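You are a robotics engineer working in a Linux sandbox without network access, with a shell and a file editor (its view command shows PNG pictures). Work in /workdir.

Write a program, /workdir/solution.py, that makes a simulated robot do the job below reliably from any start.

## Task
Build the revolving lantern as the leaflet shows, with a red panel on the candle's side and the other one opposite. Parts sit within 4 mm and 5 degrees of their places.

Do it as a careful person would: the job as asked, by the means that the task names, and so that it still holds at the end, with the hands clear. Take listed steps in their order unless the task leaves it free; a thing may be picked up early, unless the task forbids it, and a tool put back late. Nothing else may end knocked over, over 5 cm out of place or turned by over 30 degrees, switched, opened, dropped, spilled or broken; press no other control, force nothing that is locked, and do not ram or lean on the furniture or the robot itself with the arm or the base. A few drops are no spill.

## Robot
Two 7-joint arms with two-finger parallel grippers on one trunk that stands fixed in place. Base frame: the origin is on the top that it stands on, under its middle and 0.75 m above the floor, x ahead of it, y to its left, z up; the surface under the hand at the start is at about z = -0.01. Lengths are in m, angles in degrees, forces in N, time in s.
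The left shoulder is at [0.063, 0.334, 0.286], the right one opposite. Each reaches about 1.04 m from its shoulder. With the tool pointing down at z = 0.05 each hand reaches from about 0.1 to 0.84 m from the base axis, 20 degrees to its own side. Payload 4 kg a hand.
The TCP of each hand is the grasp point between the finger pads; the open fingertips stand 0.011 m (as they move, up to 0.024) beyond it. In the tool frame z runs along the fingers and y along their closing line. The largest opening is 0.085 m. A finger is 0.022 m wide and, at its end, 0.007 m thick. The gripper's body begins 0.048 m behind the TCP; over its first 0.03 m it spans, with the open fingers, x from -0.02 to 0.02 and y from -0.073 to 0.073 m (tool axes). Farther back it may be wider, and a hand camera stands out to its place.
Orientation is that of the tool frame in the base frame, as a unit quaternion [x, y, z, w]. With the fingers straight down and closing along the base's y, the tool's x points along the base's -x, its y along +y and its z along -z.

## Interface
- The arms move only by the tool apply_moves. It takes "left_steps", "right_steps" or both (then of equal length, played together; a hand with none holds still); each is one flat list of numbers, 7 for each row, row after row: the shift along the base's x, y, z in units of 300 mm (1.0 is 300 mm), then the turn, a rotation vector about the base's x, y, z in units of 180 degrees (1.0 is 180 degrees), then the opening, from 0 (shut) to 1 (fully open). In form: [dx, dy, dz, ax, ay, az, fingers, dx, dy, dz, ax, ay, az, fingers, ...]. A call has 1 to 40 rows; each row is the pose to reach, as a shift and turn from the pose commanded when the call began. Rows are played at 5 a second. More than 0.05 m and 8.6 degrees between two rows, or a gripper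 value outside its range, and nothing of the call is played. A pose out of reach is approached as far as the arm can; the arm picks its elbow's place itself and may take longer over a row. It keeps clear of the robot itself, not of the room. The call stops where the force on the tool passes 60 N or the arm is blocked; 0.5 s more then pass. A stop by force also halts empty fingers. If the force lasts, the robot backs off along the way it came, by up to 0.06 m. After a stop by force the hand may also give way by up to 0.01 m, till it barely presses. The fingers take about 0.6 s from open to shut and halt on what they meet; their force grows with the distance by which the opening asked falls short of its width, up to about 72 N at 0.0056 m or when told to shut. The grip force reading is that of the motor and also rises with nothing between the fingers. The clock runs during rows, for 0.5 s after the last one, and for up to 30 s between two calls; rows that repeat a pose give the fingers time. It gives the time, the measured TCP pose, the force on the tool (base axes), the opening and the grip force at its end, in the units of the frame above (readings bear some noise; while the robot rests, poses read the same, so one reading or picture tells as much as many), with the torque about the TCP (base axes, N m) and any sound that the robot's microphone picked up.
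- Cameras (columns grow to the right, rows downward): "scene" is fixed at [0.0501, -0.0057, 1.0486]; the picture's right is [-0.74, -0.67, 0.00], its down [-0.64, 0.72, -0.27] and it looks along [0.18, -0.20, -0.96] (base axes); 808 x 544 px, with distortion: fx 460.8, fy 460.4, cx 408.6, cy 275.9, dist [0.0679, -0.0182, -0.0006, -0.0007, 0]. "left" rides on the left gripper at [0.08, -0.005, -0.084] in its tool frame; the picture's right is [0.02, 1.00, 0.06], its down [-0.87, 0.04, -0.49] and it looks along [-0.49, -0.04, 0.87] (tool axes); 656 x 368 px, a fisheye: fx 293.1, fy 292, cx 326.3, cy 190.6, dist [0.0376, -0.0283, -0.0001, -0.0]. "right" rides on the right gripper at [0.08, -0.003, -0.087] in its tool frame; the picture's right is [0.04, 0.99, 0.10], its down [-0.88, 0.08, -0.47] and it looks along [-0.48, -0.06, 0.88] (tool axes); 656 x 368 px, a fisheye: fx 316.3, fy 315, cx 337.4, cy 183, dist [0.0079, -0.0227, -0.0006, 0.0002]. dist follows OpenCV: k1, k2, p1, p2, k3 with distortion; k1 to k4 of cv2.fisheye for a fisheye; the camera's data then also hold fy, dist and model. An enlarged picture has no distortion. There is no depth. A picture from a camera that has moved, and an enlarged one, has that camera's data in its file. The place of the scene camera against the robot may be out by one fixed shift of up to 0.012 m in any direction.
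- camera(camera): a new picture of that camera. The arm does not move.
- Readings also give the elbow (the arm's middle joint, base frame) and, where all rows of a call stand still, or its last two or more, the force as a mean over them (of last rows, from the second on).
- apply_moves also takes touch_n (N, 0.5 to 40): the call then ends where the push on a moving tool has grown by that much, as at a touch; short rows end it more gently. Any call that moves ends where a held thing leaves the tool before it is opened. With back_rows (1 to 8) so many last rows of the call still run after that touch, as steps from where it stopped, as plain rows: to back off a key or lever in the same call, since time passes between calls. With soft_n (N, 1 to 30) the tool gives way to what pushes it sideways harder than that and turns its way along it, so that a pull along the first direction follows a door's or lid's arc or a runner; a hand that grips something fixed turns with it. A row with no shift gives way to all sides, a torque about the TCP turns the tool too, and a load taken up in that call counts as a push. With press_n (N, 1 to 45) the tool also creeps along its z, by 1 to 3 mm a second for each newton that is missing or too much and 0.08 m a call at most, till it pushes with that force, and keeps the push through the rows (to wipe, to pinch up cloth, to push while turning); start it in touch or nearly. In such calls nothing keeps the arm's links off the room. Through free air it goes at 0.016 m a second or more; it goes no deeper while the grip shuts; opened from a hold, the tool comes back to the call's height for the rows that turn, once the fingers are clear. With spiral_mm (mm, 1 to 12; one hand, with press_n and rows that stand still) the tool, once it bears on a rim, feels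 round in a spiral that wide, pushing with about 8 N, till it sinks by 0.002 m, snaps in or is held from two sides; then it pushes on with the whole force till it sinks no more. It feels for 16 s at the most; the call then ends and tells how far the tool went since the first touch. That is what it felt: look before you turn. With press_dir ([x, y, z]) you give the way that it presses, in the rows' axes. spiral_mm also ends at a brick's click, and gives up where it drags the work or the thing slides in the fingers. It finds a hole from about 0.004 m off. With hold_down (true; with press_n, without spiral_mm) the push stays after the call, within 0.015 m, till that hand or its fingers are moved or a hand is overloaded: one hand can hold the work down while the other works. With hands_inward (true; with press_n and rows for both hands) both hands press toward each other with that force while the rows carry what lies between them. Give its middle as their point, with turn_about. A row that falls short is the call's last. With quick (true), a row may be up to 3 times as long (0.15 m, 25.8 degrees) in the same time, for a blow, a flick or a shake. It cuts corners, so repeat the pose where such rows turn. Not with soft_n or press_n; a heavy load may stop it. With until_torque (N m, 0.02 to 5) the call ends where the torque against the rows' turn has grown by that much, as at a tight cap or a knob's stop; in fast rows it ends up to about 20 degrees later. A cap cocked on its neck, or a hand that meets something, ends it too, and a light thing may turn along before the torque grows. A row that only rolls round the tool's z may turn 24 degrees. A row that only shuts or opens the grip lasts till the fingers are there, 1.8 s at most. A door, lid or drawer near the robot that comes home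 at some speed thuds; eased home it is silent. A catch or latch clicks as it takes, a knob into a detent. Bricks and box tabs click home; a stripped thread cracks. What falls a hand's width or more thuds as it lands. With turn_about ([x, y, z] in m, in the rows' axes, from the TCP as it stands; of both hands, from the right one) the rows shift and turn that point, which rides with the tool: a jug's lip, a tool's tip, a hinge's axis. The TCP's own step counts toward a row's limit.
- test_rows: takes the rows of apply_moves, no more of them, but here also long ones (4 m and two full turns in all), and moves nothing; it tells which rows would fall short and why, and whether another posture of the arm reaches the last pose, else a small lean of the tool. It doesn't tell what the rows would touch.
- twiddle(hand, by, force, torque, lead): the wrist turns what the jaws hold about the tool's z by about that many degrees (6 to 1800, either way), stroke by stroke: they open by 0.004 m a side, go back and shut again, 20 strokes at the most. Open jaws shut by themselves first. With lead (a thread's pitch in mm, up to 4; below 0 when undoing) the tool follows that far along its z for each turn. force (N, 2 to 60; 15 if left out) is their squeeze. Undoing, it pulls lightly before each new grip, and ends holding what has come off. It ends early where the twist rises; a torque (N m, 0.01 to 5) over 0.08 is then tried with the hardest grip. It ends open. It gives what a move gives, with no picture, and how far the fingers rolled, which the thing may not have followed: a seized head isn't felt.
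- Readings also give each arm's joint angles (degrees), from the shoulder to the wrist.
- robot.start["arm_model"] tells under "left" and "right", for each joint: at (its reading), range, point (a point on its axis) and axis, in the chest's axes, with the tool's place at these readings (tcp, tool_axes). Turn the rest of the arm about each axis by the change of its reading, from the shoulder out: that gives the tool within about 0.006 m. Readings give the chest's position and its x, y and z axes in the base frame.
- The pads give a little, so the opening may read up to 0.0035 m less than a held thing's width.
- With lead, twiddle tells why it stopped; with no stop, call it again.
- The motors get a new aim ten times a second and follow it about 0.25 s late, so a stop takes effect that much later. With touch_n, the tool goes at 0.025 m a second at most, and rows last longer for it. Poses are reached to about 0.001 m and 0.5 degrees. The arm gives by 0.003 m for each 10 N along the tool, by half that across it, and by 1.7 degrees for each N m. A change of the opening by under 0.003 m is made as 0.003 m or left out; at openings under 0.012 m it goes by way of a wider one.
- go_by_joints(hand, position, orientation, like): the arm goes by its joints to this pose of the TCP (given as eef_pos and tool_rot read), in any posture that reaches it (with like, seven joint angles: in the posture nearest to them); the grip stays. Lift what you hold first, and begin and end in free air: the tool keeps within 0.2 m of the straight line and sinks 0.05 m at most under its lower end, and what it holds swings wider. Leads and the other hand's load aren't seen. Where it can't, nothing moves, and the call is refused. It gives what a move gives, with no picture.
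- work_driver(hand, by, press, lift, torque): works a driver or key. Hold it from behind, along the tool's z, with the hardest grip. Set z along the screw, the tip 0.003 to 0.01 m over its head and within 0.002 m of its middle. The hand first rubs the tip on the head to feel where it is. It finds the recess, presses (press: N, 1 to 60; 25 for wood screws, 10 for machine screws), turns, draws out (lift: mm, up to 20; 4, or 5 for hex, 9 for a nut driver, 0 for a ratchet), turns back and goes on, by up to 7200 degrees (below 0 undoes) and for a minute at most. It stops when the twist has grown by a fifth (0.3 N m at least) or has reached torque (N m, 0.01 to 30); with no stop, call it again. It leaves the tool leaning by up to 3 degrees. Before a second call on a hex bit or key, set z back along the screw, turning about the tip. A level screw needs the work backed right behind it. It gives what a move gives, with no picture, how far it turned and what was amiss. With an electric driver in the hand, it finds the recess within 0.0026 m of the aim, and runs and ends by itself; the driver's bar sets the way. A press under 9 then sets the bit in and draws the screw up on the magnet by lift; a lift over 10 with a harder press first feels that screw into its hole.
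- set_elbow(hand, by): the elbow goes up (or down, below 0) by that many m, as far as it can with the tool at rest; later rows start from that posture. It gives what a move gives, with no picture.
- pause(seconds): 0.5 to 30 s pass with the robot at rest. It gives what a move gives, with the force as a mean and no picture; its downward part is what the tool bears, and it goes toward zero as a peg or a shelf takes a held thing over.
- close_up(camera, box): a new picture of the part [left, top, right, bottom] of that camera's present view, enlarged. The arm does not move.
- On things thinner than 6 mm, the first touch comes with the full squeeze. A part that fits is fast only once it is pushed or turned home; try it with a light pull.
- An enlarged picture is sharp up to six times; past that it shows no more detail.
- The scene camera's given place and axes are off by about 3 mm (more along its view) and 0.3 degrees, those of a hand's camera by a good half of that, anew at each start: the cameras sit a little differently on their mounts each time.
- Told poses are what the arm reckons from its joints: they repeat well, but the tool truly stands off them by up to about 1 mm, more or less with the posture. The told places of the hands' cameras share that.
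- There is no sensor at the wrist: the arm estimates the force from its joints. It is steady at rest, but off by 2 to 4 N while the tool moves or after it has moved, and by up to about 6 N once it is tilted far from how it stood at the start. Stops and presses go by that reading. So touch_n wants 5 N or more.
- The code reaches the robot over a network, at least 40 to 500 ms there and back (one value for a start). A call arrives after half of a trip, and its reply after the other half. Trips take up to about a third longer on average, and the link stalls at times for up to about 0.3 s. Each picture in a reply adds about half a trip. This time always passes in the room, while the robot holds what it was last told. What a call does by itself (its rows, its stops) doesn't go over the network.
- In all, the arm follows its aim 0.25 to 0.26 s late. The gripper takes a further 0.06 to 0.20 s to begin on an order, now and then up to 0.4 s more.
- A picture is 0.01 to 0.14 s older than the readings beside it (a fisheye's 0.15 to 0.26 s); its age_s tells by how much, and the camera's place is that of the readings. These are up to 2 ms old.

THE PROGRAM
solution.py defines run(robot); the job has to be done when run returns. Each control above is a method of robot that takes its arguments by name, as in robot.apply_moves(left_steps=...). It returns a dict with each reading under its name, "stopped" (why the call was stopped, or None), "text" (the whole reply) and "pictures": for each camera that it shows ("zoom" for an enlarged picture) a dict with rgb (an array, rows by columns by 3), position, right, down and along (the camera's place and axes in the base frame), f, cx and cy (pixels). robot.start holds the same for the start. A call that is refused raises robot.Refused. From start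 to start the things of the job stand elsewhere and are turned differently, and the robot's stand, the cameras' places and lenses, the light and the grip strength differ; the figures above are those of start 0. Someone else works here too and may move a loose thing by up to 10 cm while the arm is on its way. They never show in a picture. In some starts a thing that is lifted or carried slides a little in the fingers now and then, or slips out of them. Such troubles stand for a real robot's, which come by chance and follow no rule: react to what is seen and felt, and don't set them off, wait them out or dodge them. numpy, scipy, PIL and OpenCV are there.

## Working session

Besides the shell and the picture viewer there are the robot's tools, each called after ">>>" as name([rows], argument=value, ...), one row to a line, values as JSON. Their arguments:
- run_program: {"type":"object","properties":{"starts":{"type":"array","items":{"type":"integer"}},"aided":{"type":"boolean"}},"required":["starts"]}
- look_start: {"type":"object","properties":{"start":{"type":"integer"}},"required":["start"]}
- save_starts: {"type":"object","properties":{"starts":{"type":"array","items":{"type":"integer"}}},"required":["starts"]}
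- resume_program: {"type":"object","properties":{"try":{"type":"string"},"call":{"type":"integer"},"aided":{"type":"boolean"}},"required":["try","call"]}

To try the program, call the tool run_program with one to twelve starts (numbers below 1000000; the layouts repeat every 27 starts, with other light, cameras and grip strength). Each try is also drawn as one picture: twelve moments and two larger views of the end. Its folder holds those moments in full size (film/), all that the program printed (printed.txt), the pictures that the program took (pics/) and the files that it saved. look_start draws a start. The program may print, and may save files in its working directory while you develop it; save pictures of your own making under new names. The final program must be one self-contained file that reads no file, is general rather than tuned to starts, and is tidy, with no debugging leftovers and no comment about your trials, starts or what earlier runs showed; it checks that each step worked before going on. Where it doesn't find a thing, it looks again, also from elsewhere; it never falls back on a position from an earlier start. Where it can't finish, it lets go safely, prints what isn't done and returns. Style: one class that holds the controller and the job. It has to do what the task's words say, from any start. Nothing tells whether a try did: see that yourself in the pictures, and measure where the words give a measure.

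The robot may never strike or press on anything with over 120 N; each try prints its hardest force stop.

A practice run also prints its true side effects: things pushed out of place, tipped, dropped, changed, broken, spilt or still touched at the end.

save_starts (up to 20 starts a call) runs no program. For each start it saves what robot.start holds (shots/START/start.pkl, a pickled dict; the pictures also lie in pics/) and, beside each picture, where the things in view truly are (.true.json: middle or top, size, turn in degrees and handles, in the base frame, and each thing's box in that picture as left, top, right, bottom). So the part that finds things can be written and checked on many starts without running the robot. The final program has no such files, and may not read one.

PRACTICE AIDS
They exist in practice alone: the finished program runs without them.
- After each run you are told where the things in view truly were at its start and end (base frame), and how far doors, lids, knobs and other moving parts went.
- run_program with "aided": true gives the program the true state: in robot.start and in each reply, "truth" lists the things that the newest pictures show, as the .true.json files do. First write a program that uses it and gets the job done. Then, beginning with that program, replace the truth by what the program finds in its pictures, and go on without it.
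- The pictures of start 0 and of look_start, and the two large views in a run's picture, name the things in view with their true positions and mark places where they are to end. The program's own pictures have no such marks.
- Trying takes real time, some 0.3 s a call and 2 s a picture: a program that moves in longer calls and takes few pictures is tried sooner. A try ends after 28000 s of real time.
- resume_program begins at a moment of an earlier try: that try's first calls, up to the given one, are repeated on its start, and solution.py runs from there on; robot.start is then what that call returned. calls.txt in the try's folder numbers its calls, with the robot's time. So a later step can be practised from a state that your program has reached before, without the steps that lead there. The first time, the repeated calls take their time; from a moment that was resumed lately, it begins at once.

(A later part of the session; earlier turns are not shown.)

```bash
cd /workdir && cat dev/d_arm.py && sed -n 1,330p dev/e_job.py
```

```text
# ---------------------------------------------------------------- the arms

SIDES = {"left": 1, "right": -1}
SHOULDERS = {hand: np.array([0.06, 0.33 * side, 0.286]) for hand, side in SIDES.items()}
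UPPER_ARM, FOREARM, WRIST = 0.4208, 0.3144, 0.3095
JOINT_SIGNS = {"left": np.array([-1, 1, 1, 1, 1, 1, 1]), "right": np.array([1, 1, -1, 1, -1, 1, -1])}
JOINT_RANGE = np.array([(-175, -126, -175, 12, -175, -117, -175), (175, 126, 175, 145, 175, 117, 175)]) * DEG
FULL_OPENING, SCOOP_OPENING = 0.085, 0.034
DOWN = turn("y", np.pi)
SIGHT_LINE = turn("y", -15 * DEG)       # in the tool frame, the middle of what the fingers leave free to see

# The arms' columns and the camera mast; and the back of the table, where the leaflet leans.
STAND = (make_solids(*(cylinder(radius, low, 340, 60, y) for y in (330, -330) for radius, low in ((58, 0), (74, 220))),
                     box(85, 52, 0, 135, -20), box(85, 30, 0, 300, -70), box(185, 35, 0, 1000, -220)), np.eye(4))
BACK = (make_solids(*(box(300, 900, 0, top, 700 + 0.7 * top) for top in range(60, 301, 40))), np.eye(4))


def posture(hand, tool):
    """The joint angles for a tool pose, with the elbow straight up."""
    wrist = tool[:3, 3] - WRIST * tool[:3, 2] - SHOULDERS[hand]
    span = np.linalg.norm(wrist)
    bend = np.arccos(np.clip((span ** 2 - UPPER_ARM ** 2 - FOREARM ** 2) / (2 * UPPER_ARM * FOREARM), -1, 1))
    swing = np.arctan2(wrist[1], wrist[0])
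    stoop = np.arccos(wrist[2] / span) - np.arctan2(FOREARM * np.sin(bend), UPPER_ARM + FOREARM * np.cos(bend))
    rest = (turn("z", swing) @ turn("y", stoop + bend)).T @ tool @ turn("z", np.pi)
    return np.array([swing, stoop, 0, bend, np.arctan2(rest[1, 2], rest[0, 2]), lean(rest),
                     np.arctan2(rest[2, 1], -rest[2, 0])])


def links(hand, joints):
    """The poses of elbow, wrist and tool for these joint angles."""
    turns = [turn(axis, angle) for axis, angle in zip("zyzyzyz", joints)]
    elbow = shift(*SHOULDERS[hand]) @ turns[0] @ turns[1] @ turns[2] @ shift(z=UPPER_ARM)
    wrist = elbow @ turns[3] @ shift(z=FOREARM)
    return elbow, wrist, wrist @ turns[4] @ turns[5] @ turns[6] @ turn("z", np.pi) @ shift(z=WRIST)


def strain(hand, tool):
    """0 for a pose that the arm takes with ease, more near the ends of its joints, infinite out of reach."""
    joints = posture(hand, tool)
    margin = np.minimum(joints - JOINT_RANGE[0], JOINT_RANGE[1] - joints)
    return np.inf if margin.min() < 2.5 * DEG else (ramp(margin, np.array([40, 20, 20, 14, 40, 14, 40]) * DEG, 0) ** 2).sum()


def joint_path(hand, start, end, count):
    """The poses that the tool passes when the arm goes by its joints."""
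    return [links(hand, joints)[2] for joints in np.linspace(posture(hand, start), posture(hand, end), count)]


def level_paths(hand, start, end):
    """Ways across, as close poses, on which the tool turns about the vertical and tilts no more than it has to."""
    way = (end - start)[:3, 3]
    least = np.angle(complex(*end[:2, 1]) / complex(*start[:2, 1]))
    for spin, bow in itertools.product((least, least - np.copysign(2 * np.pi, least)), (0, 0.07, 0.14, -0.07)):
        tilt = step_between(start, turn("z", -spin) @ end)[3:]
        count = max((np.linalg.norm(way) + 2 * abs(bow)) / 0.025, (abs(spin) + np.linalg.norm(tilt)) / (5 * DEG))
        path = [nudged(nudged(start, np.r_[bow * np.sin(np.pi * part), 0, 0, part * tilt]), part * np.r_[way, 0, 0, spin])
                for part in np.linspace(0, 1, int(count) + 2)]
        jumps = np.diff([posture(hand, pose) for pose in path], axis=0)
        if np.abs(jumps).max() < 16 * DEG and np.isfinite(sum(strain(hand, pose) for pose in path[1:-1])):
            yield path


def fingertips(opening):
    """How far the fingertips stand beyond the TCP."""
    return (24 - 13 * (opening / FULL_OPENING) ** 2.3) * MM


def finger_solids(opening):
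    """What the fingers hide from the hand's camera, in the tool frame."""
    half, tip = opening / 2 / MM, fingertips(opening) / MM
    return make_solids(
        *(box(11.5, 4, tip - 38, tip, y=side * (half + 4)) for side in (1, -1)),
        *(box(8, 4, tip - 38, tip - 5, y=side * (half + 10)) for side in (1, -1)),
        *(box(19, 22, tip - 90, tip - 36, y=side * (half + 22)) for side in (1, -1)))


def arm_balls(hand, tool, opening):
    """Balls (x, y, z, radius) that stand for the gripper and its arm."""
    half, tip = opening / 2 / MM, fingertips(opening) / MM
    finger = [(x, half + 4, tip - 3.5 - 7.5 * k, 4) for x in (-7.5, 0, 7.5) for k in range(5)]
    finger += [(0, half + 7, tip - z, 6.5) for z in (14, 23, 32)] + [(60, 22, -156, 28)]
    finger += [(x, y, z, 7) for x in (-13, 0, 13) for y, z in np.linspace((half + 8, tip - 45), (13, -70), 5)]
    finger += [(x, y, z, 12) for x in (-7, 7) for y, z in
               (*np.linspace((half + 16, tip - 47), (49 + 0.28 * half, -64), 4), (46, -82))]
    body = [(81, 0, -101, 23), (-45, 0, -104, 21), *((0, 0, -z, 44) for z in range(115, 320, 40))]
    balls = np.vstack([finger, np.array(finger) * (1, -1, 1, 1), body]) * MM
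    elbow, wrist, _ = links(hand, posture(hand, tool))
    limbs = np.vstack([np.linspace(wrist[:3, 3], elbow[:3, 3], 7), np.linspace(elbow[:3, 3], SHOULDERS[hand], 9)[1:6]])
    return np.vstack([np.c_[apply(tool, balls[:, :3]), balls[:, 3]], np.c_[limbs, np.full(len(limbs), 0.058)]])


def clearance(balls, bodies):
    """The least distance between the balls and the bodies; below 0 where they overlap."""
    return (distances(balls[:, :3], bodies) - balls[:, 3]).min()


def gap(balls, others):
    """The room between the balls of two arms, less a margin that grows with their size."""
    return (np.linalg.norm(balls[:, None, :3] - others[:, :3], axis=2) - 1.15 * (balls[:, 3:] + others[:, 3])).min()


def backed_off(tool, part, distance):
    """Where the tool comes from: straight above a part that is upright, else from along its own axis."""
    return shift(z=distance) @ tool if upright(part) else tool @ shift(z=-distance)


def pressing(yaw, tilt):
    """The tool pose in which the shut fingers bear on the origin from above."""
    return turn("z", yaw) @ DOWN @ turn("y", tilt) @ shift(np.sign(tilt) * 9 * MM, 0, 1.5 * MM - fingertips(0))


def grips(kind, size, standing):
    """The tool poses, in a part's frame, in which it can be held, each with a cost.

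    The tool may lean about the fingers' closing line, which brings near and far places into reach,
    and lets it stand up a part that lies.
    """
    handling = HANDLING[kind]
    for tilt in np.array([0, 12, -12, 24, -24, 36, -36, 46, -46, 54, -54] if standing else [36, -36, 46, -46, 56, -56]) * DEG:
        aside = (10 if standing else -3) * MM * np.sin(tilt)
        height = handling.pad_end * size + 11 * MM * abs(np.sin(tilt)) - aside * np.sin(tilt)
        grip = shift(z=height) @ DOWN @ turn("y", tilt) @ shift(aside, 0, -fingertips(handling.width * size))
        cost = 3 * (tilt - 7 * DEG) ** 2
        yield cost, grip
        if kind == "panel" and tilt:
            yield cost + 1, shift(np.sign(tilt) * 17 * MM) @ grip
        if kind == "crown":
            yield from ((cost, turn("z", yaw * DEG) @ grip) for yaw in (30, 60))


def side_grips(kind, size):
    """The tool poses, in a slim part's frame, that take it across its lower half and leave its top to the other hand."""
    width, heights = SIDE_HOLDS[kind]
    for height, side, tilt, short in itertools.product(heights, (1, -1), np.array([0, 12, -12, 24, -24]) * DEG, (2.5, 5)):
        depth = (width / 2 * size - short - 11 * abs(np.sin(tilt))) * MM
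        if depth > 1.5 * MM:
            yield 8 * tilt ** 2 + 0.6 * short, (shift(z=height * MM * size) @ turn("y", side * np.pi / 2 + tilt)
                                                @ shift(z=depth - fingertips(width * MM * size)))


def scoops(size):
    """The ways to get a pad under a raised edge of a panel that lies with its y up, and to tip it up about the edge across.

    Gives, in the panel's frame, the tool's pose under the edge, the tipped panel's pose, and the grip on it.
    """
    half_x, half_y, half_z = MODELS["panel"]["solids"][0, 3:6] * size
    for edge, along, roll, angle, depth in itertools.product((0, 90, -90), range(-36, 37, 12), (0, 180), (20, 30, 40, 50), (10, 16)):
        half = half_x if edge else half_z
        near = shift(z=half_z) @ turn("y", edge * DEG) @ shift(along * MM, 0, -half)
        grip, tip = shift(z=depth * MM - fingertips(0)) @ turn("z", roll * DEG), turn("x", angle * DEG)
        under = near @ shift(y=-half_y) @ tip @ shift(y=SCOOP_OPENING / 2 - 1.5 * MM) @ grip
        tipped = near @ shift(z=2 * half + 0.012 * np.sin(angle * DEG)) @ tip @ shift(z=-2 * half) @ inverse(near)
        yield (angle / 40) ** 2 + 30 / depth, under, tipped, near @ grip


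# ---------------------------------------------------------------- the job

FREE_AIR = 0.2          # over the table, above every part
SURVEY = ((0.23, 0.42), (0.23, 0.14), (0.23, -0.14), (0.23, -0.42))
SECOND_SURVEY = tuple((x, y) for y in (-0.66, -0.4, -0.13, 0.13, 0.4, 0.62) for x in (0.1, 0.4))
ROLLS = range(0, 360, 30)
PECKS = ((0, 0), (0.8, 0), (-0.8, 0), (0, 0.7), (0, -0.7), (1.6, 0), (-1.6, 0),      # mm beside a seat
         (1, 0.8), (-1, 0.8), (-1, -0.8), (1, -0.8), (2.5, 0), (-2.5, 0), (0, 1.6), (0, -1.6),
         (3.6, 0), (-3.6, 0), (5, 0), (-5, 0))
PLAY = 0.016            # how much wider than a part the fingers open for it
BLOCKED = 10            # the risk of a path that runs into something
GOOD_SHARE = 0.45       # of a model's edge points, for a thing to count as seen


def feasible(options):
    """Of the options, which begin with their cost, those that can be done, the cheapest first."""
    return sorted((option for option in options if np.isfinite(option[0])), key=lambda option: option[0])


def cheapest(options, trouble):
    """What follows the cost in the cheapest option."""
    if not feasible(options):
        raise RuntimeError(trouble)
    return feasible(options)[0][1:]


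def kind_of(name):
    """Things that are alike bear a number: "post 3" is a post, and "red panel 1" a panel."""
    return name.split()[-2] if name[-1].isdigit() else name


class LanternBuilder:
    """Controls the two arms and builds the lantern.

    `things` tells for each name its kind, its holder (None for the table, a hand, or another
    thing) and its pose in that holder's frame; a lost part is left out. A step that did not work raises RuntimeError.
    """

    def __init__(self, robot):
        self.robot = robot
        self.readings = dict(robot.start)
        self.aim = {hand: self.tool(hand) for hand in HANDS}
        self.opening = {hand: FULL_OPENING for hand in HANDS}
        self.lens = {hand: robot.start["pictures"][hand] for hand in HANDS}
        self.told_mount = {hand: inverse(self.aim[hand]) @ camera_pose(self.lens[hand]) for hand in HANDS}
        self.mount = dict(self.told_mount)
        self.rest = {hand: shift(0.28, 0.62 * side, 0.36) @ turn("z", np.pi) @ DOWN for hand, side in SIDES.items()}
        self.size = 1.0
        self.table = -0.006
        self.things = {}
        self.homes = {}
        self.last_seen = {}
        self.sorted_racks = set()
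        self.steady_hand = None
        self.random = np.random.default_rng(0)
        self.variety = 0

    # ---- what is known

    def tool(self, hand):
        pose = shift(*self.readings[f"{hand}_eef_pos"])
        pose[:3, :3] = Rotation.from_quat(self.readings[f"{hand}_tool_rot"]).as_matrix()
        return pose

    def width(self, hand):
        return max(self.readings[f"{hand}_gripper_width"], 0.0)

    def note(self, name, holder, pose, side_width=None):
        """`side_width` is the gripped width of a part that is not held by its top."""
        self.things[name] = SimpleNamespace(kind=kind_of(name), holder=holder, pose=pose, first_pose=pose, side_width=side_width)

    def lose(self, name, trouble):
        self.last_seen[name] = self.where(name)
        del self.things[name]
        raise RuntimeError(trouble)

    def held_by(self, holder):
        return [name for name, thing in self.things.items() if thing.holder == holder]

    def where(self, name):
        if name is None or name in HANDS:
            return self.aim.get(name, np.eye(4))
        return self.where(self.things[name].holder) @ self.things[name].pose

    def model(self, kind):
        return scaled(MODELS[kind], self.size)

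    def whole(self, name):
        """The model of a thing with all that stands in it; what stands loosely in a rack only hides the rack's edges."""
        own = model = self.model(kind_of(name))
        parts = [(part.kind, part.pose) for part in map(self.things.get, self.held_by(name))]
        if name not in self.sorted_racks:
            parts += [(name.split()[0], seat) for seat in self.rack_seats(name)]
        for kind, pose in parts:
            model = joined(model, self.model(kind), pose)
        return model if name == "base" else {**model, "edges": own["edges"]}

    def seat(self, x, y, z, yaw=0.0):
        """A pose given in the models' millimetres, turned about the holder's middle."""
        return turn("z", yaw) @ shift(*np.array([x, y, z]) * MM * self.size)

    def bodies(self, *but):
        """The solids of all things but the named ones and what these hold."""
        return [(self.model(thing.kind)["solids"], self.where(name)) for name, thing in self.things.items()
                if name not in but and thing.holder not in but]

    def load(self, hand, count=2):
        """The corners of what the hand holds, or more points of it, in the tool frame."""
        return np.vstack([np.zeros((0, 3)), *(apply(self.things[name].pose, bounds(self.whole(name), count))
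                                              for name in self.held_by(hand))])

    # ---- planning

    def way_out(self, tool, load, *but):
        """The poses that lift fingers and load into free air: straight up, and then away from an arm's column if one is near."""
        lowest = apply(tool, np.vstack([load, (0, 0, fingertips(0))]))[:, 2].min()
        free = shift(z=max(0.0, self.table + FREE_AIR - lowest)) @ tool
        away = min(((tool[:3, 3] - shoulder) * (1, 1, 0) for shoulder in SHOULDERS.values()), key=np.linalg.norm)
        if np.linalg.norm(away) > 0.145:
            return [free]
        heights = np.arange(self.table + FREE_AIR, self.table, -0.01)
        bodies = [(solids + (0, 0, 0, 0.11, 0.11, 0, 0), pose) for solids, pose in self.bodies(*HANDS, *but)]
        top = next((z for z in heights if clearance(np.array([[*tool[:2, 3], z, 0.02]]), bodies) < 0), self.table + 0.02)
        return [shift(z=max(0.0, top - lowest)) @ tool, shift(*(0.15 * unit(away) - away)) @ free]

    def raised(self, hand, tool):
        return self.way_out(tool, self.load(hand))[-1]

    def obstacles(self, *but):
        return [*self.bodies(*but), STAND, (np.array([box(2, 2, -1, 0)]), shift(z=self.table))]

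    def free_hands(self):
        return [hand for hand in HANDS if hand != self.steady_hand]

    def cost(self, hand, tools, opening, obstacles, other_arm=None):
        """How awkward these tool poses are for the arm, give or take `variety`; infinite if it can't take one of them."""
        total, other = sum(strain(hand, tool) for tool in tools), OTHER[hand]
        if np.isinf(total):
            return total
        if other_arm is None:
            other_arm = arm_balls(other, (self.aim if other == self.steady_hand else self.rest)[other], self.width(other))
        for tool in tools:
            balls = arm_balls(hand, tool, opening)
            room = min(clearance(balls, obstacles), gap(balls, other_arm))
            if room < 0:
                return np.inf
            total += 8 * ramp(room, 0.025, 0) ** 2 + 30 * max(0.0, -clearance(balls, [BACK]))
        return total / len(tools) + self.variety * self.random.random()

    def best_turn(self, hand, name, pose, grip, side_width=None):
        """Of the turns in which a part at this pose looks the same, the easiest for this grip: (cost, turn)."""
        kind, obstacles, options = kind_of(name), self.obstacles(name), []
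        corners, width = bounds(self.model(kind)), side_width or self.top_width(name)
        for angle in np.linspace(0, 2 * np.pi, HANDLING[kind].symmetry, endpoint=False):
            low = pose @ turn("z", angle) @ grip
            hover = backed_off(low, pose, 0.035)
            cost = self.cost(hand, [low, hover, *self.way_out(hover, apply(inverse(grip), corners), name)], width + PLAY, obstacles)
            if np.isfinite(cost):
                unseen = 1 - in_sight(apply(pose, corners), (hover @ self.mount[hand])[:3, 3], obstacles).mean()
                way = np.abs(posture(hand, low) - posture(hand, self.aim[hand])).max()
                cost += 0.2 * self.cost(hand, [low], width, obstacles) + 4 * unseen ** 3 + 0.06 * way + 10 * low[2, 1] ** 2
            options.append((cost, angle))
        cost, angle = min(options)
        return cost, turn("z", angle)

    def top_width(self, name):
        return HANDLING[kind_of(name)].width * self.size

    def plan_grips(self, name, goal):
        """The ways to take a part by its top and set it down at the goal, the easiest first: (cost, hand, grip)."""
        pose, plans = self.where(name), []
        standing = lean(pose) < 60 * DEG or self.things[name].holder
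        for hand, (cost, grip) in itertools.product(self.free_hands(), grips(kind_of(name), self.size, standing)):
            taking, spin = self.best_turn(hand, name, pose, grip)
            if np.isfinite(taking):
                with self.keeping_steady(None):
                    plans.append((cost + taking + self.best_turn(hand, name, goal, grip)[0], hand, spin @ grip))
        return feasible(plans)

    def plan_side_grips(self, name):
        """The ways to take a slim part from the side, the easiest first: (cost, hand, grip, width)."""
        kind, plans = kind_of(name), []
        width = SIDE_HOLDS[kind][0] * MM * self.size
        for hand, (cost, grip) in itertools.product(HANDS, side_grips(kind, self.size)):
            taking, spin = self.best_turn(hand, name, self.where(name), grip, width)
            plans.append((cost + taking, hand, spin @ grip, width))
        return feasible(plans)

    def plan_scoops(self, name):
        """The ways to get a pad under a panel that lies aslant on something, the easiest first: (cost, hand, scoop)."""
        if self.where(name)[2, 1] < 0:
            self.note(name, None, self.where(name) @ turn("z", np.pi))
        pose, obstacles, plans = self.where(name), self.obstacles(name), []
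        for hand, (cost, under, tipped, grip) in itertools.product(HANDS, scoops(self.size)):
            tools = [pose @ under, pose @ under @ shift(z=-0.04), pose @ tipped @ grip, shift(z=0.2) @ pose @ tipped @ grip]
            plans.append((cost + self.cost(hand, tools, SCOOP_OPENING, obstacles) + grip[2, 0], hand, under, tipped, grip))
        return feasible(plans)

    # ---- moving

    def play(self, hand, steps, **options):
        """Plays rows of shifts (m) and turns (rad); gives why the call was stopped, if it was."""
        steps = np.array(steps, float)
        rows = np.c_[steps[:, :3] / 0.3, steps[:, 3:] / np.pi, np.full(len(steps), self.opening[hand] / FULL_OPENING)]
        self.readings.update(self.robot.apply_moves(**{f"{hand}_steps": rows.ravel().tolist()}, **options))
        return self.readings["stopped"]

    def is_at(self, hand, pose):
        miss = step_between(pose, self.tool(hand))
        return np.linalg.norm(miss[:3]) < 5 * MM and np.linalg.norm(miss[3:]) < 2 * DEG

    def move(self, hand, goal, stride=0.03, **options):
        """Goes straight to a pose; tells whether it got there."""
        start = self.aim[hand]
        step = step_between(start, goal)
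        length, angle = np.linalg.norm(step[:3]), np.linalg.norm(step[3:])
        if length < 0.1 * MM and angle < 0.05 * DEG:
            return True
        count = min(40, int(np.ceil(max(length / stride, angle / (6 * DEG)))))
        stopped = self.play(hand, np.outer(np.arange(1, count + 1) / count, step), **options)
        way = (self.tool(hand)[:3, 3] - start[:3, 3]) @ step[:3] / max(length, MM) ** 2 if stopped else 1
        reached = nudged(start, step * np.clip(way, 0, 1))
        self.aim[hand] = reached if self.is_at(hand, reached) else self.tool(hand)
        return not stopped and self.is_at(hand, goal)

    def feel_down(self, hand, goal, stride=4 * MM):
        """Sinks toward a pose until something is met; gives the way that is left."""
        direction = unit((goal - self.aim[hand])[:3, 3])
        self.move(hand, goal, stride, touch_n=8)
        return (goal - self.tool(hand))[:3, 3] @ direction

    def set_fingers(self, hand, opening):
        if opening != self.opening[hand]:
            self.opening[hand] = opening
            self.play(hand, np.zeros((3, 6)))

    def check_load(self, hand):
        for name in self.held_by(hand):
            width = self.things[name].side_width or self.top_width(name)
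            if not max(MM, width - 4 * MM) < self.width(hand) < width + 2.5 * MM:
                self.lose(name, f"the {name} slipped out of the {hand} hand")

    def check_arrival(self, hand, arrived):
        self.check_load(hand)
        if not arrived:
            raise RuntimeError(f"the {hand} hand did not get where it was sent")

    def go(self, hand, goal, stride=0.03):
        """A straight move that has to arrive, with its load."""
        self.check_arrival(hand, self.move(hand, goal, stride))

    def follow(self, hand, path):
        """Goes through close poses, with the load."""
        for first in range(1, len(path), 30):
            leg = path[first:first + 30]
            stopped = self.play(hand, [step_between(self.aim[hand], pose) for pose in leg])
            arrived = not stopped and self.is_at(hand, leg[-1])
            self.aim[hand] = leg[-1] if arrived else self.tool(hand)
            self.check_arrival(hand, arrived)

    def swing(self, hand, goal):
        """Goes to a pose by the joints; where that call is refused, goes the same way in rows."""
        try:
            self.readings.update(self.robot.go_by_joints(
                hand=hand, position=goal[:3, 3].tolist(), orientation=Rotation.from_matrix(goal[:3, :3]).as_quat().tolist(),
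                like=(posture(hand, goal) * JOINT_SIGNS[hand] / DEG).tolist()))
            self.aim[hand] = goal if self.is_at(hand, goal) else self.tool(hand)
            self.check_arrival(hand, self.is_at(hand, goal))
        except self.robot.Refused:
            turning = np.abs(posture(hand, goal) - posture(hand, self.aim[hand])).sum()
            self.follow(hand, joint_path(hand, self.aim[hand], goal, int(turning / (3 * DEG)) + 2))

    def risk(self, hand, path):
        """How near the arm and its load come to anything on a path: 0 far from it, over BLOCKED where they run into it."""
        other_arm = arm_balls(OTHER[hand], self.aim[OTHER[hand]], self.width(OTHER[hand]))
        load, bodies, rooms = self.load(hand, 5), [STAND, *self.bodies(hand)], []
        for tool in (path[0], path[-1], *path[1:-1:1 + len(path) // 36]):
            balls = np.vstack([arm_balls(hand, tool, self.width(hand)), np.c_[apply(tool, load), np.full(len(load), 0.01)]])
            rooms.append(min(clearance(balls, bodies), gap(balls, other_arm), 0.02 + 0.3 * clearance(balls, [BACK])))
        nearness = np.maximum(1 - np.array(rooms) / min(0.04, 0.01 + max(0, min(rooms[:2]))), 0) ** 2
        return nearness.max() - nearness[:2].max() + BLOCKED * (min(rooms) < min(0, *rooms[:2]) - MM)

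    def detour(self, hand, start, end):
        """A safe way by the joints, found by shifting the poses at which the arm halts: (risk, halts)."""
        best = (self.risk(hand, joint_path(hand, start, end, 30)), [])
        for trial in range(200):
            if best[0] < 0.1 + 0.004 * trial:
                break
            count = 1 + (trial % 3 == 2)
            halts = best[1] if len(best[1]) == count and trial % 2 else joint_path(hand, start, end, count + 2)[1:-1]
            halts = [self.raised(hand, nudged(pose, self.random.normal((0.02, 0, 0.02, 0, 0, 0), (0.07, 0.07, 0.05, 0.2, 0.2, 0.3))))
                     for pose in halts]
            if np.isfinite(sum(strain(hand, pose) for pose in halts)):
                route = [start, *halts, end]
                path = [pose for leg in zip(route, route[1:]) for pose in joint_path(hand, *leg, 34 // (count + 1))]
                best = min(best, (self.risk(hand, path) + 0.04 * count, halts), key=lambda option: option[0])
        return best

    def cross(self, hand, end):
        """Goes to another pose in free air by a safe way; a load is kept level where that can be done."""
        start, loaded = self.aim[hand], self.held_by(hand) or self.held_by(OTHER[hand])
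        ways = [(self.risk(hand, path) + 0.002 * len(path), path) for path in level_paths(hand, start, end)] if loaded else []
        risk, path = min(ways, key=lambda way: way[0], default=(np.inf, None))
        if risk < 0.35:
            self.follow(hand, path)
            return
        risk, halts = self.detour(hand, start, end)
        if risk >= BLOCKED:
            raise RuntimeError(f"the {hand} hand finds no free way")
        for pose in (*halts, end):
            self.swing(hand, pose)

    def travel(self, hand, goal):
        """Goes up into free air and across to above the goal; unless it is kept steady, the other arm first makes room."""
        if not self.steady_hand:
            self.park(OTHER[hand])
        for pose in self.way_out(self.aim[hand], self.load(hand)):
            self.go(hand, pose)
        end = self.raised(hand, goal)
        if not self.is_at(hand, end):
            self.cross(hand, end)
        self.go(hand, end)

    def descend(self, hand, goal):
        for pose in (*self.way_out(goal, self.load(hand))[::-1], goal):
            self.go(hand, pose)

    @contextmanager
    def keeping_steady(self, hand):
        before, self.steady_hand = self.steady_hand, hand
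```

```bash
cd /workdir && sed -n 331,660p dev/e_job.py
```

```text
        try:
            yield
        finally:
            self.steady_hand = before

    def park(self, hand):
        if not self.is_at(hand, self.raised(hand, self.rest[hand])):
            with self.keeping_steady(OTHER[hand]):
                self.travel(hand, self.rest[hand])

    # ---- looking

    def snap(self, hand, points):
        """An enlarged picture that takes in these points, as far as the camera sees them."""
        lens = self.lens[hand]
        frame = np.array(lens["rgb"].shape[1::-1])
        camera = self.aim[hand] @ self.mount[hand]
        pixels = np.clip(fisheye_pixels(lens, camera, points), 0, frame)
        least = max(55, 0.05 * lens["f"] / np.linalg.norm(points.mean(0) - camera[:3, 3]))
        middle, half = (pixels.min(0) + pixels.max(0)) / 2, np.maximum(np.ptp(pixels, axis=0) / 2 + 16, least)
        corners = np.clip([middle - half, middle + half], 0, frame)
        self.readings.update(self.robot.pause(seconds=0.5))
        picture = self.robot.close_up(camera=hand, box=[int(value) for value in corners.ravel()])["pictures"]["zoom"]
        tool = camera_pose(picture) @ inverse(self.told_mount[hand])
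        return {**make_view(picture, tool @ self.mount[hand]), "tool": tool,
                "fingers": [(finger_solids(self.width(hand)), tool),
                            (finger_solids(self.width(OTHER[hand])), self.aim[OTHER[hand]])]}

    def snap_things(self, hand, *names):
        return self.snap(hand, np.vstack([apply(self.where(name), self.model(thing.kind)["edges"][:, :3])
                                          for name, thing in self.things.items() if name in names or thing.holder in names]))

    def calibrate(self, hand):
        """Finds where the camera truly sits on the hand, from the open finger pads."""
        self.set_fingers(hand, FULL_OPENING)
        view = self.snap(hand, apply(self.aim[hand], bounds(PADS)))
        tool = view["tool"]
        poses = [tool @ shift(-depth, 0, depth) for depth in (0, 2 * MM, -2 * MM)]
        pads, _, share = match({**view, "fingers": []}, PADS, poses, [], [2 * MM] * 3 + [0] * 4, 5 * MM,
                               np.array([(0.7, 0, 0.7), (0, 1, 0)]) @ tool[:3, :3].T)
        if share > 0.6:
            self.mount[hand] = inverse(pads) @ tool @ self.mount[hand]
        return share > 0.6

    def look(self, sights, distances, points):
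        """Pictures of the points from the handiest of the sights, poses whose z points at the eye, at each distance."""
        options, obstacles = [], self.obstacles(*self.free_hands())
        for hand, (rank, sight) in itertools.product(self.free_hands(), enumerate(sights)):
            eye = shift(*self.mount[hand][:3, 3]) @ SIGHT_LINE
            tools = [self.raised(hand, sight @ DOWN @ shift(z=-distance) @ inverse(eye)) for distance in distances]
            way = np.abs(posture(hand, tools[0]) - posture(hand, self.aim[hand])).max()
            bother = 0.1 * way + 0.2 * self.is_at(hand, self.rest[hand]) + len(self.held_by(hand)) + 0.01 * rank
            options.append((self.cost(hand, tools, self.width(hand), obstacles) + bother, hand, tools))
        hand, tools = cheapest(options, "no hand gets a view")
        self.travel(hand, tools[0])
        views = []
        for tool in tools:
            self.go(hand, tool)
            views.append(self.snap(hand, points))
        return views

    def overview(self, x, y):
        """A wide picture of the table round a spot, in a list; the list is empty if no hand gets there."""
        spot = shift(x, y, self.table)
        for distance, rolls, slants in ((0.58, (90, -90), (0,)), (0.52, (90, -90, 70, -70, 110, -110), (0, 10)),
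                                        (0.45, ROLLS, (0, 20, -20))):
            with suppress(RuntimeError):
                return self.look([spot @ turn("y", slant * DEG) @ turn("z", roll * DEG) for slant in slants for roll in rolls],
                                 [distance], apply(spot, rectangle(330, 210, 0, pitch=100)[:, :3] * MM))
        return []

    def look_round(self, middle, distance, points):
        """Slanted pictures of the points from three sides, as far as a hand gets there."""
        views = []
        for side in (100, 0, -100):
            with suppress(RuntimeError):
                views += self.look([shift(*middle) @ turn("z", (side + aside) * DEG) @ turn("y", slant * DEG) @ turn("z", roll * DEG)
                                    for slant in (24, 12, 0) for aside in (0, 25, -25) for roll in ROLLS], [distance], points)
        return views

    def rack_seats(self, name):
        return {"post rack": [self.seat(x, 0, DECK) for x in range(-100, 101, 50)],
                "panel rack": [self.seat(0, y, 4) for y in range(-60, 61, 40)]}.get(name, [])

    def locate(self, name, views):
        """Looks for a thing that stands on the table, anywhere in these pictures; tells whether it is there."""
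        (period, probes), model, found = COLOURINGS[name], self.whole(name), []
        sizes = (1,) if "base" in self.things else (0.94, 0.97, 1, 1.03, 1.06)
        last = turn("z", heading(self.where(name)) if name in self.things else 0)
        turns = [shift(z=self.table) @ last @ turn("z", yaw * DEG) for yaw in range(-period // 2, period // 2 + 1, 6)]
        peaks = [(*peak, view) for view in views for peak in colour_peaks(view, probes * (*[self.size] * 3, 1), turns)]
        spread = [0.02, 0.02, 0, 0, 0, 0.2 * bool(period), 0.005 * len(sizes)]
        for colour, place, view in sorted(peaks, key=lambda peak: -peak[0])[:5]:
            poses = [place @ turn("z", yaw * DEG) for yaw in ((0, 3, -3, 6, -6, 9, -9, 12, -12) if period else (0,))]
            for size in sizes if colour > 0.55 else ():
                pose, _, share = match(view, scaled(model, size), poses, [], spread, 0.02)
                found.append((share * colour, pose))
        merit, pose = max(found, key=lambda pair: pair[0], default=(0, None))
        if merit > 0.42:
            self.note(name, None, pose)
        return merit > 0.42

    def search(self, name, views=()):
        """Finds a loose thing that stands: in the pictures at hand, else from above its last place, else from all round."""
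        if name in self.things:
            views = self.overview(*self.where(name)[:2, 3])
            if self.held_by(name) and any(self.refit(view, name, 0.12) for view in views):
                return
        if not (self.locate(name, views) or any(self.locate(name, self.overview(*spot)) for spot in SECOND_SURVEY)):
            raise RuntimeError(f"the {name} is nowhere to be seen")

    def search_fallen(self, name):
        """Finds a part in whatever pose it has come to rest, beginning where it was last seen."""
        model, last, blocks = self.model(kind_of(name)), self.last_seen[name], ("base", "post rack", "panel rack")
        bodies = dict(zip(self.things, self.bodies()))
        blocks, bodies = [bodies.pop(block) for block in blocks], [*bodies.values(), STAND]
        middle = shift(*bounds(model).mean(0))
        for hand in HANDS:
            self.park(hand)
            self.set_fingers(hand, FULL_OPENING)
        for x, y in (last[:2, 3], *sorted(SECOND_SURVEY, key=lambda spot: np.linalg.norm(spot - last[:2, 3]))):
            spot = np.array([x, y, self.table])
            views = self.look_round(spot, 0.42, spot + circle(160, 20, pitch=80)[:, :3] * MM)
            merit, pose = find_stray(views, model, spot, blocks, bodies) if len(views) > 1 else (0, None)
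            if merit > 0.35:
                spot[:2] = (pose @ middle)[:2, 3]
                views = self.look_round((pose @ middle)[:3, 3], 0.3, apply(pose @ middle, 1.4 * (bounds(model) - middle[:3, 3])))
                merit, pose = find_stray(views, model, spot, blocks, bodies, [pose] * 4) if len(views) > 1 else (0, None)
            if merit > GOOD_SHARE:
                ways = [pose, pose @ middle @ turn("y", np.pi) @ inverse(middle)] if kind_of(name) == "panel" else [pose]
                pose = min(ways, key=lambda way: np.linalg.norm((way - last)[:2, 3]) + 1.5 * way[2, 3])
                self.note(name, None, shift(*pose[:3, 3]) @ turn("z", heading(pose)) if upright(pose) else pose)
                return
        raise RuntimeError(f"the {name} is nowhere to be seen")

    def find_again(self, name):
        """Deals with a loose thing that is not where it was."""
        trouble = f"the {name} is not where it was"
        if kind_of(name) in HANDLING:
            self.lose(name, trouble)
        self.search(name)
        raise RuntimeError(trouble)

    def refit(self, view, name, radius):
        """Updates the pose of a loose thing that should be within `radius` of its place; tells whether it is."""
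        last = self.where(name)
        tipped = not upright(last)
        twist = 0 if name in ("candle", "drum") and not tipped else 5 * radius
        spread = [radius / 2, radius / 2, 0.7 * MM, *[(1.5 if tipped else 0.2) * DEG] * 2, twist, 0.004]
        count = int(np.ceil(twist / (4.5 * DEG)))
        poses = [nudged(last, np.array([0, 0, 0, 0, 0, yaw])) for yaw in sorted(np.linspace(-twist, twist, 2 * count + 1) / 2, key=abs)]
        pose, _, share = match(view, self.whole(name), poses, self.bodies(name), spread, radius)
        if share > GOOD_SHARE:
            self.note(name, None, nudged(last, step_between(last, pose) * (1, 1, tipped, tipped, tipped, 1)))
        return share > GOOD_SHARE

    def inspect(self, name, slants, distances):
        """Close pictures of a loose thing, from a slant toward its y axis and from each of the distances."""
        middle = self.where(name) @ shift(z=0.04)
        return self.look([middle @ turn("x", slant * DEG) @ turn("z", roll * DEG) for slant in slants for roll in ROLLS],
                         distances, apply(self.where(name), 1.1 * bounds(self.whole(name))))

    def measure_base(self):
        """Finds the cup's side, and from two distances the size of the parts and the height of the table."""
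        spread, rows, eyes, sides = [0.01, 0.01, 0, 0.3 * DEG, 0.3 * DEG, 0.1, 0.05], [], [], []
        for view in self.inspect("base", (0, 12, -12, 24, -24), (0.47, 0.28)):
            starts = [(size, self.where("base")) for size in np.arange(0.9, 1.11, 0.02)]
            for radius in (0.012, 0.002):
                fits = [(*match(view, scaled(MODELS["base"], size), [pose], [], spread, radius), size)
                        for size, pose in starts]
                pose, factor, share, size = max(fits, key=lambda result: result[2])
                starts = [(size * factor, pose @ turn("z", yaw * DEG)) for yaw in (0, 90, 180, 270)]
            if share < 0.6:
                raise RuntimeError("the base is not where it was")
            eyes.append(view["camera"][:3, 3])
            rows.append(np.c_[np.eye(3), (eyes[-1] - pose[:3, 3]) / (size * factor)])
            sides.append(pose[:3, 0])
        solution, misfit = np.linalg.lstsq(np.vstack(rows), np.concatenate(eyes), rcond=None)[:2]
        if misfit.sum() > (3 * MM) ** 2 or sides[0] @ sides[1] < 0.9:
            raise RuntimeError("the two pictures of the base do not agree")
        self.table, self.size = solution[2:]
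        self.note("base", None, shift(*solution[:3]) @ turn("z", heading(pose)))

    def read_post_rack(self):
        """Tells the spindle from the posts; they are numbered from the robot's left to its right."""
        view, = self.inspect("post rack", (22, -22, 10, -10), (0.36,))
        if not self.locate("post rack", [view]):
            raise RuntimeError("the post rack is not where it was")
        rack = self.where("post rack")
        seats = sorted(self.rack_seats("post rack"), key=lambda seat: -(rack @ seat)[1, 3])
        spread = [MM, MM, 0, DEG, DEG, 4 * DEG, 0]
        likeness = {kind: np.array([fit([view], self.model(kind), rack @ seat, self.bodies(), spread)[2]
                                    for seat in seats]) for kind in ("post", "spindle")}
        self.note("spindle", "post rack", seats.pop(np.argmax(likeness["spindle"] - likeness["post"])))
        for number, seat in enumerate(seats, 1):
            self.note(f"post {number}", "post rack", seat)
        self.sorted_racks.add("post rack")

    def read_panel_rack(self):
        """Tells the two red panels from the two yellow ones."""
        view, = self.inspect("panel rack", (30, -30, 20, -20), (0.36,))
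        if not self.locate("panel rack", [view]):
            raise RuntimeError("the panel rack is not where it was")
        rack, seats, greens = self.where("panel rack"), self.rack_seats("panel rack"), []
        screens = [*view["fingers"], *self.bodies(), (self.whole("panel rack")["solids"], rack)]
        paper = np.array(list(itertools.product((-36, -31, -26, 26, 31, 36), (-2, 2), range(20, 94, 4)))) * MM * self.size
        for seat in seats:
            points = apply(rack @ seat, paper)
            pixels = project(view, points[in_sight(points, view["camera"][:3, 3], screens)])
            column, row = np.rint(pixels[in_frame(view, pixels)]).astype(int).T
            if len(row) < 10:
                raise RuntimeError("the panels are not in view")
            greens.append(np.median(view["image"][row, column, 1] / (view["image"][row, column, 0] + 1)))
        for rank, index in enumerate(np.argsort(greens)):
            self.note(f"{'red' if rank < 2 else 'yellow'} panel {rank % 2 + 1}", "panel rack", seats[index])
        self.sorted_racks.add("panel rack")

    def survey(self):
        """Finds all things of the job."""
        self.things.clear()
        self.sorted_racks.clear()
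        for hand in HANDS:
            self.park(hand)
            self.calibrate(hand)
        views = [view for spot in SURVEY for view in self.overview(*spot)]
        for name, examine in (("base", self.measure_base), ("panel rack", self.read_panel_rack),
                              ("post rack", self.read_post_rack), ("crown", None), ("drum", None), ("candle", None)):
            self.search(name, views)
            if examine:
                self.persist(examine, partial(self.search, name), tries=4)
        self.homes = dict(self.things)

    def fit_held(self, view, name):
        """Updates how a part sits in the fingers; it counts as slid or swung only where that fits clearly better."""
        tool, thing, fits = view["tool"], self.things[name], []
        pads, taken = tool @ shift(z=0.012), tool @ thing.first_pose
        lever = np.eye(7)
        lever[3:6, 3:6] = tool[:3, :3]
        lever[:3, 3:6] = np.cross(tool[:3, :3].T, taken[:3, 3] - pads[:3, 3]).T
        wobble = (2 if thing.kind == "crown" else 0.8) * DEG
        for doubt, slip, swing in ((0, 0.8 * MM, 0.25 * DEG), (0.04, 8 * MM, 0.25 * DEG), (0.08, 8 * MM, 4 * DEG)):
            spread = lever @ np.diag(np.array([0.5 * MM, 0.5 * MM, slip, wobble, swing, wobble, 0.01]) ** 2) @ lever.T
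            turns = itertools.product((0, 0.7, -0.7, 1.5, -1.5, 2.5, -2.5), (0, 1.5, -1.5)) if swing > DEG else [(0, 0)]
            poses = [shift(z=-drop * slip) @ pads @ turn("y", y * swing) @ turn("x", x * wobble) @ inverse(pads) @ taken
                     for y, x in turns for drop in (0, 0.7, 1.4, 2.1, -0.7)]
            pose, _, share = match(view, self.model(thing.kind), poses, self.bodies(name), spread, 0.4 * slip,
                                   [(0, 0, 1), np.cross(tool[:3, 1], (0, 0, 1))])
            fits.append((share - doubt, pose))
        share, pose = max(fits, key=lambda pair: pair[0])
        if share > GOOD_SHARE:
            thing.pose = inverse(tool) @ pose

    def fit_seated(self, view, name, place):
        """The pose of a part that should stand at this place in a holder, or None if it isn't seen there."""
        spread = [MM, MM, MM, 1.5 * DEG, 1.5 * DEG, 3 * DEG * (HANDLING[kind_of(name)].symmetry <= 4), 0.006]
        poses = [place @ turn("x", angle * DEG) for angle in (0, 1, -1, 2, -2)]
        pose, _, share = match(view, self.model(kind_of(name)), poses, self.bodies(name), spread, 3 * MM)
        return pose @ turn("z", heading(place) - heading(pose)) if share > GOOD_SHARE else None

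    def check_seated(self, view, name):
        """The pose of a part in its holder; if the picture shows its place without it, it is lost."""
        place = self.where(name)
        if len(edges_in_view(view, self.model(kind_of(name)), place, self.bodies(name))[0]) < 25:
            return place
        pose = self.fit_seated(view, name, place)
        if pose is None:
            self.lose(name, f"the {name} does not stand in the {self.things[name].holder}")
        return pose

    def vantage(self, hand, name, goal):
        """The nearest pose in free air over the goal from which fingers and load leave a thing in view."""
        above, lens, options = self.raised(hand, goal), self.lens[hand], []
        model, obstacles = self.whole(name), self.obstacles(hand)
        for x, y in itertools.product((0, 0.07, -0.07, 0.14, -0.14, 0.21, -0.21), repeat=2):
            tool = shift(x, y) @ above
            camera = tool @ self.mount[hand]
            points, _ = visible_edges(model, self.where(name), camera[:3, 3])
            screens = [(finger_solids(self.width(hand)), tool),
                       *((self.whole(part)["solids"], tool @ self.things[part].pose) for part in self.held_by(hand))]
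            pixels = fisheye_pixels(lens, camera, points)
            seen = in_sight(points, camera[:3, 3], screens) & in_frame({"image": lens["rgb"]}, pixels)
            effort = np.hypot(x, y) + 0.04 * self.cost(hand, [tool, (tool + above) / 2], self.width(hand), obstacles)
            options.append((effort - min(seen.mean(), 0.55), tool))
        return min((1, above), *options, key=lambda option: option[0])[1]

    def approach(self, hand, name, goal):
        """Brings the hand to goal(), a tool pose that depends on the named thing and on the load.

        Both are looked at from free air and again from close by; gives the last picture.
        """
        self.travel(hand, self.vantage(hand, name, goal()))
        for radius, advance in ((0.015, self.descend), (0.003, self.go)):
            view = self.snap_things(hand, name, *self.held_by(hand))
            for part in self.held_by(hand):
                self.fit_held(view, part)
            if not self.refit(view, name, radius):
                self.find_again(name)
            advance(hand, goal())
        return view

    # ---- taking and setting down

    def shut_on(self, hand, name, pose, side_width=None):
        """Shuts the fingers on a part at this pose; if they don't get it, opens them again."""
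        width = side_width or self.top_width(name)
        self.set_fingers(hand, 0.0)
        if abs(self.width(hand) - width) > 2 * MM:
            self.set_fingers(hand, max(width, self.width(hand)) + PLAY)
            self.lose(name, f"the fingers did not shut on the {name} as they should")
        self.note(name, hand, inverse(self.aim[hand]) @ pose, side_width)
        self.last_seen[name] = pose

    def reach(self, hand, name, tool):
        """Moves the open fingers round a part."""
        start = self.aim[hand]
        if self.feel_down(hand, tool) > 2.5 * MM:
            self.go(hand, start)
            raise RuntimeError(f"the fingers met something on the way to the {name}")

    def grasp(self, hand, name, grip, side_width=None):
        """Takes hold of a part where it is."""
        thing = self.things[name]
        top = bounds(self.model(thing.kind))[:, 2].max() - HANDLING[thing.kind].pad_end * self.size
        self.set_fingers(hand, (side_width or self.top_width(name)) + PLAY)
        view = self.approach(hand, thing.holder or name, lambda: backed_off(self.where(name) @ grip, self.where(name), top + 0.015))
        pose = self.check_seated(view, name) if thing.holder else self.where(name)
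        self.go(hand, backed_off(pose @ grip, self.where(name), top + 0.008))
        self.reach(hand, name, pose @ grip)
        self.shut_on(hand, name, pose, side_width)
```

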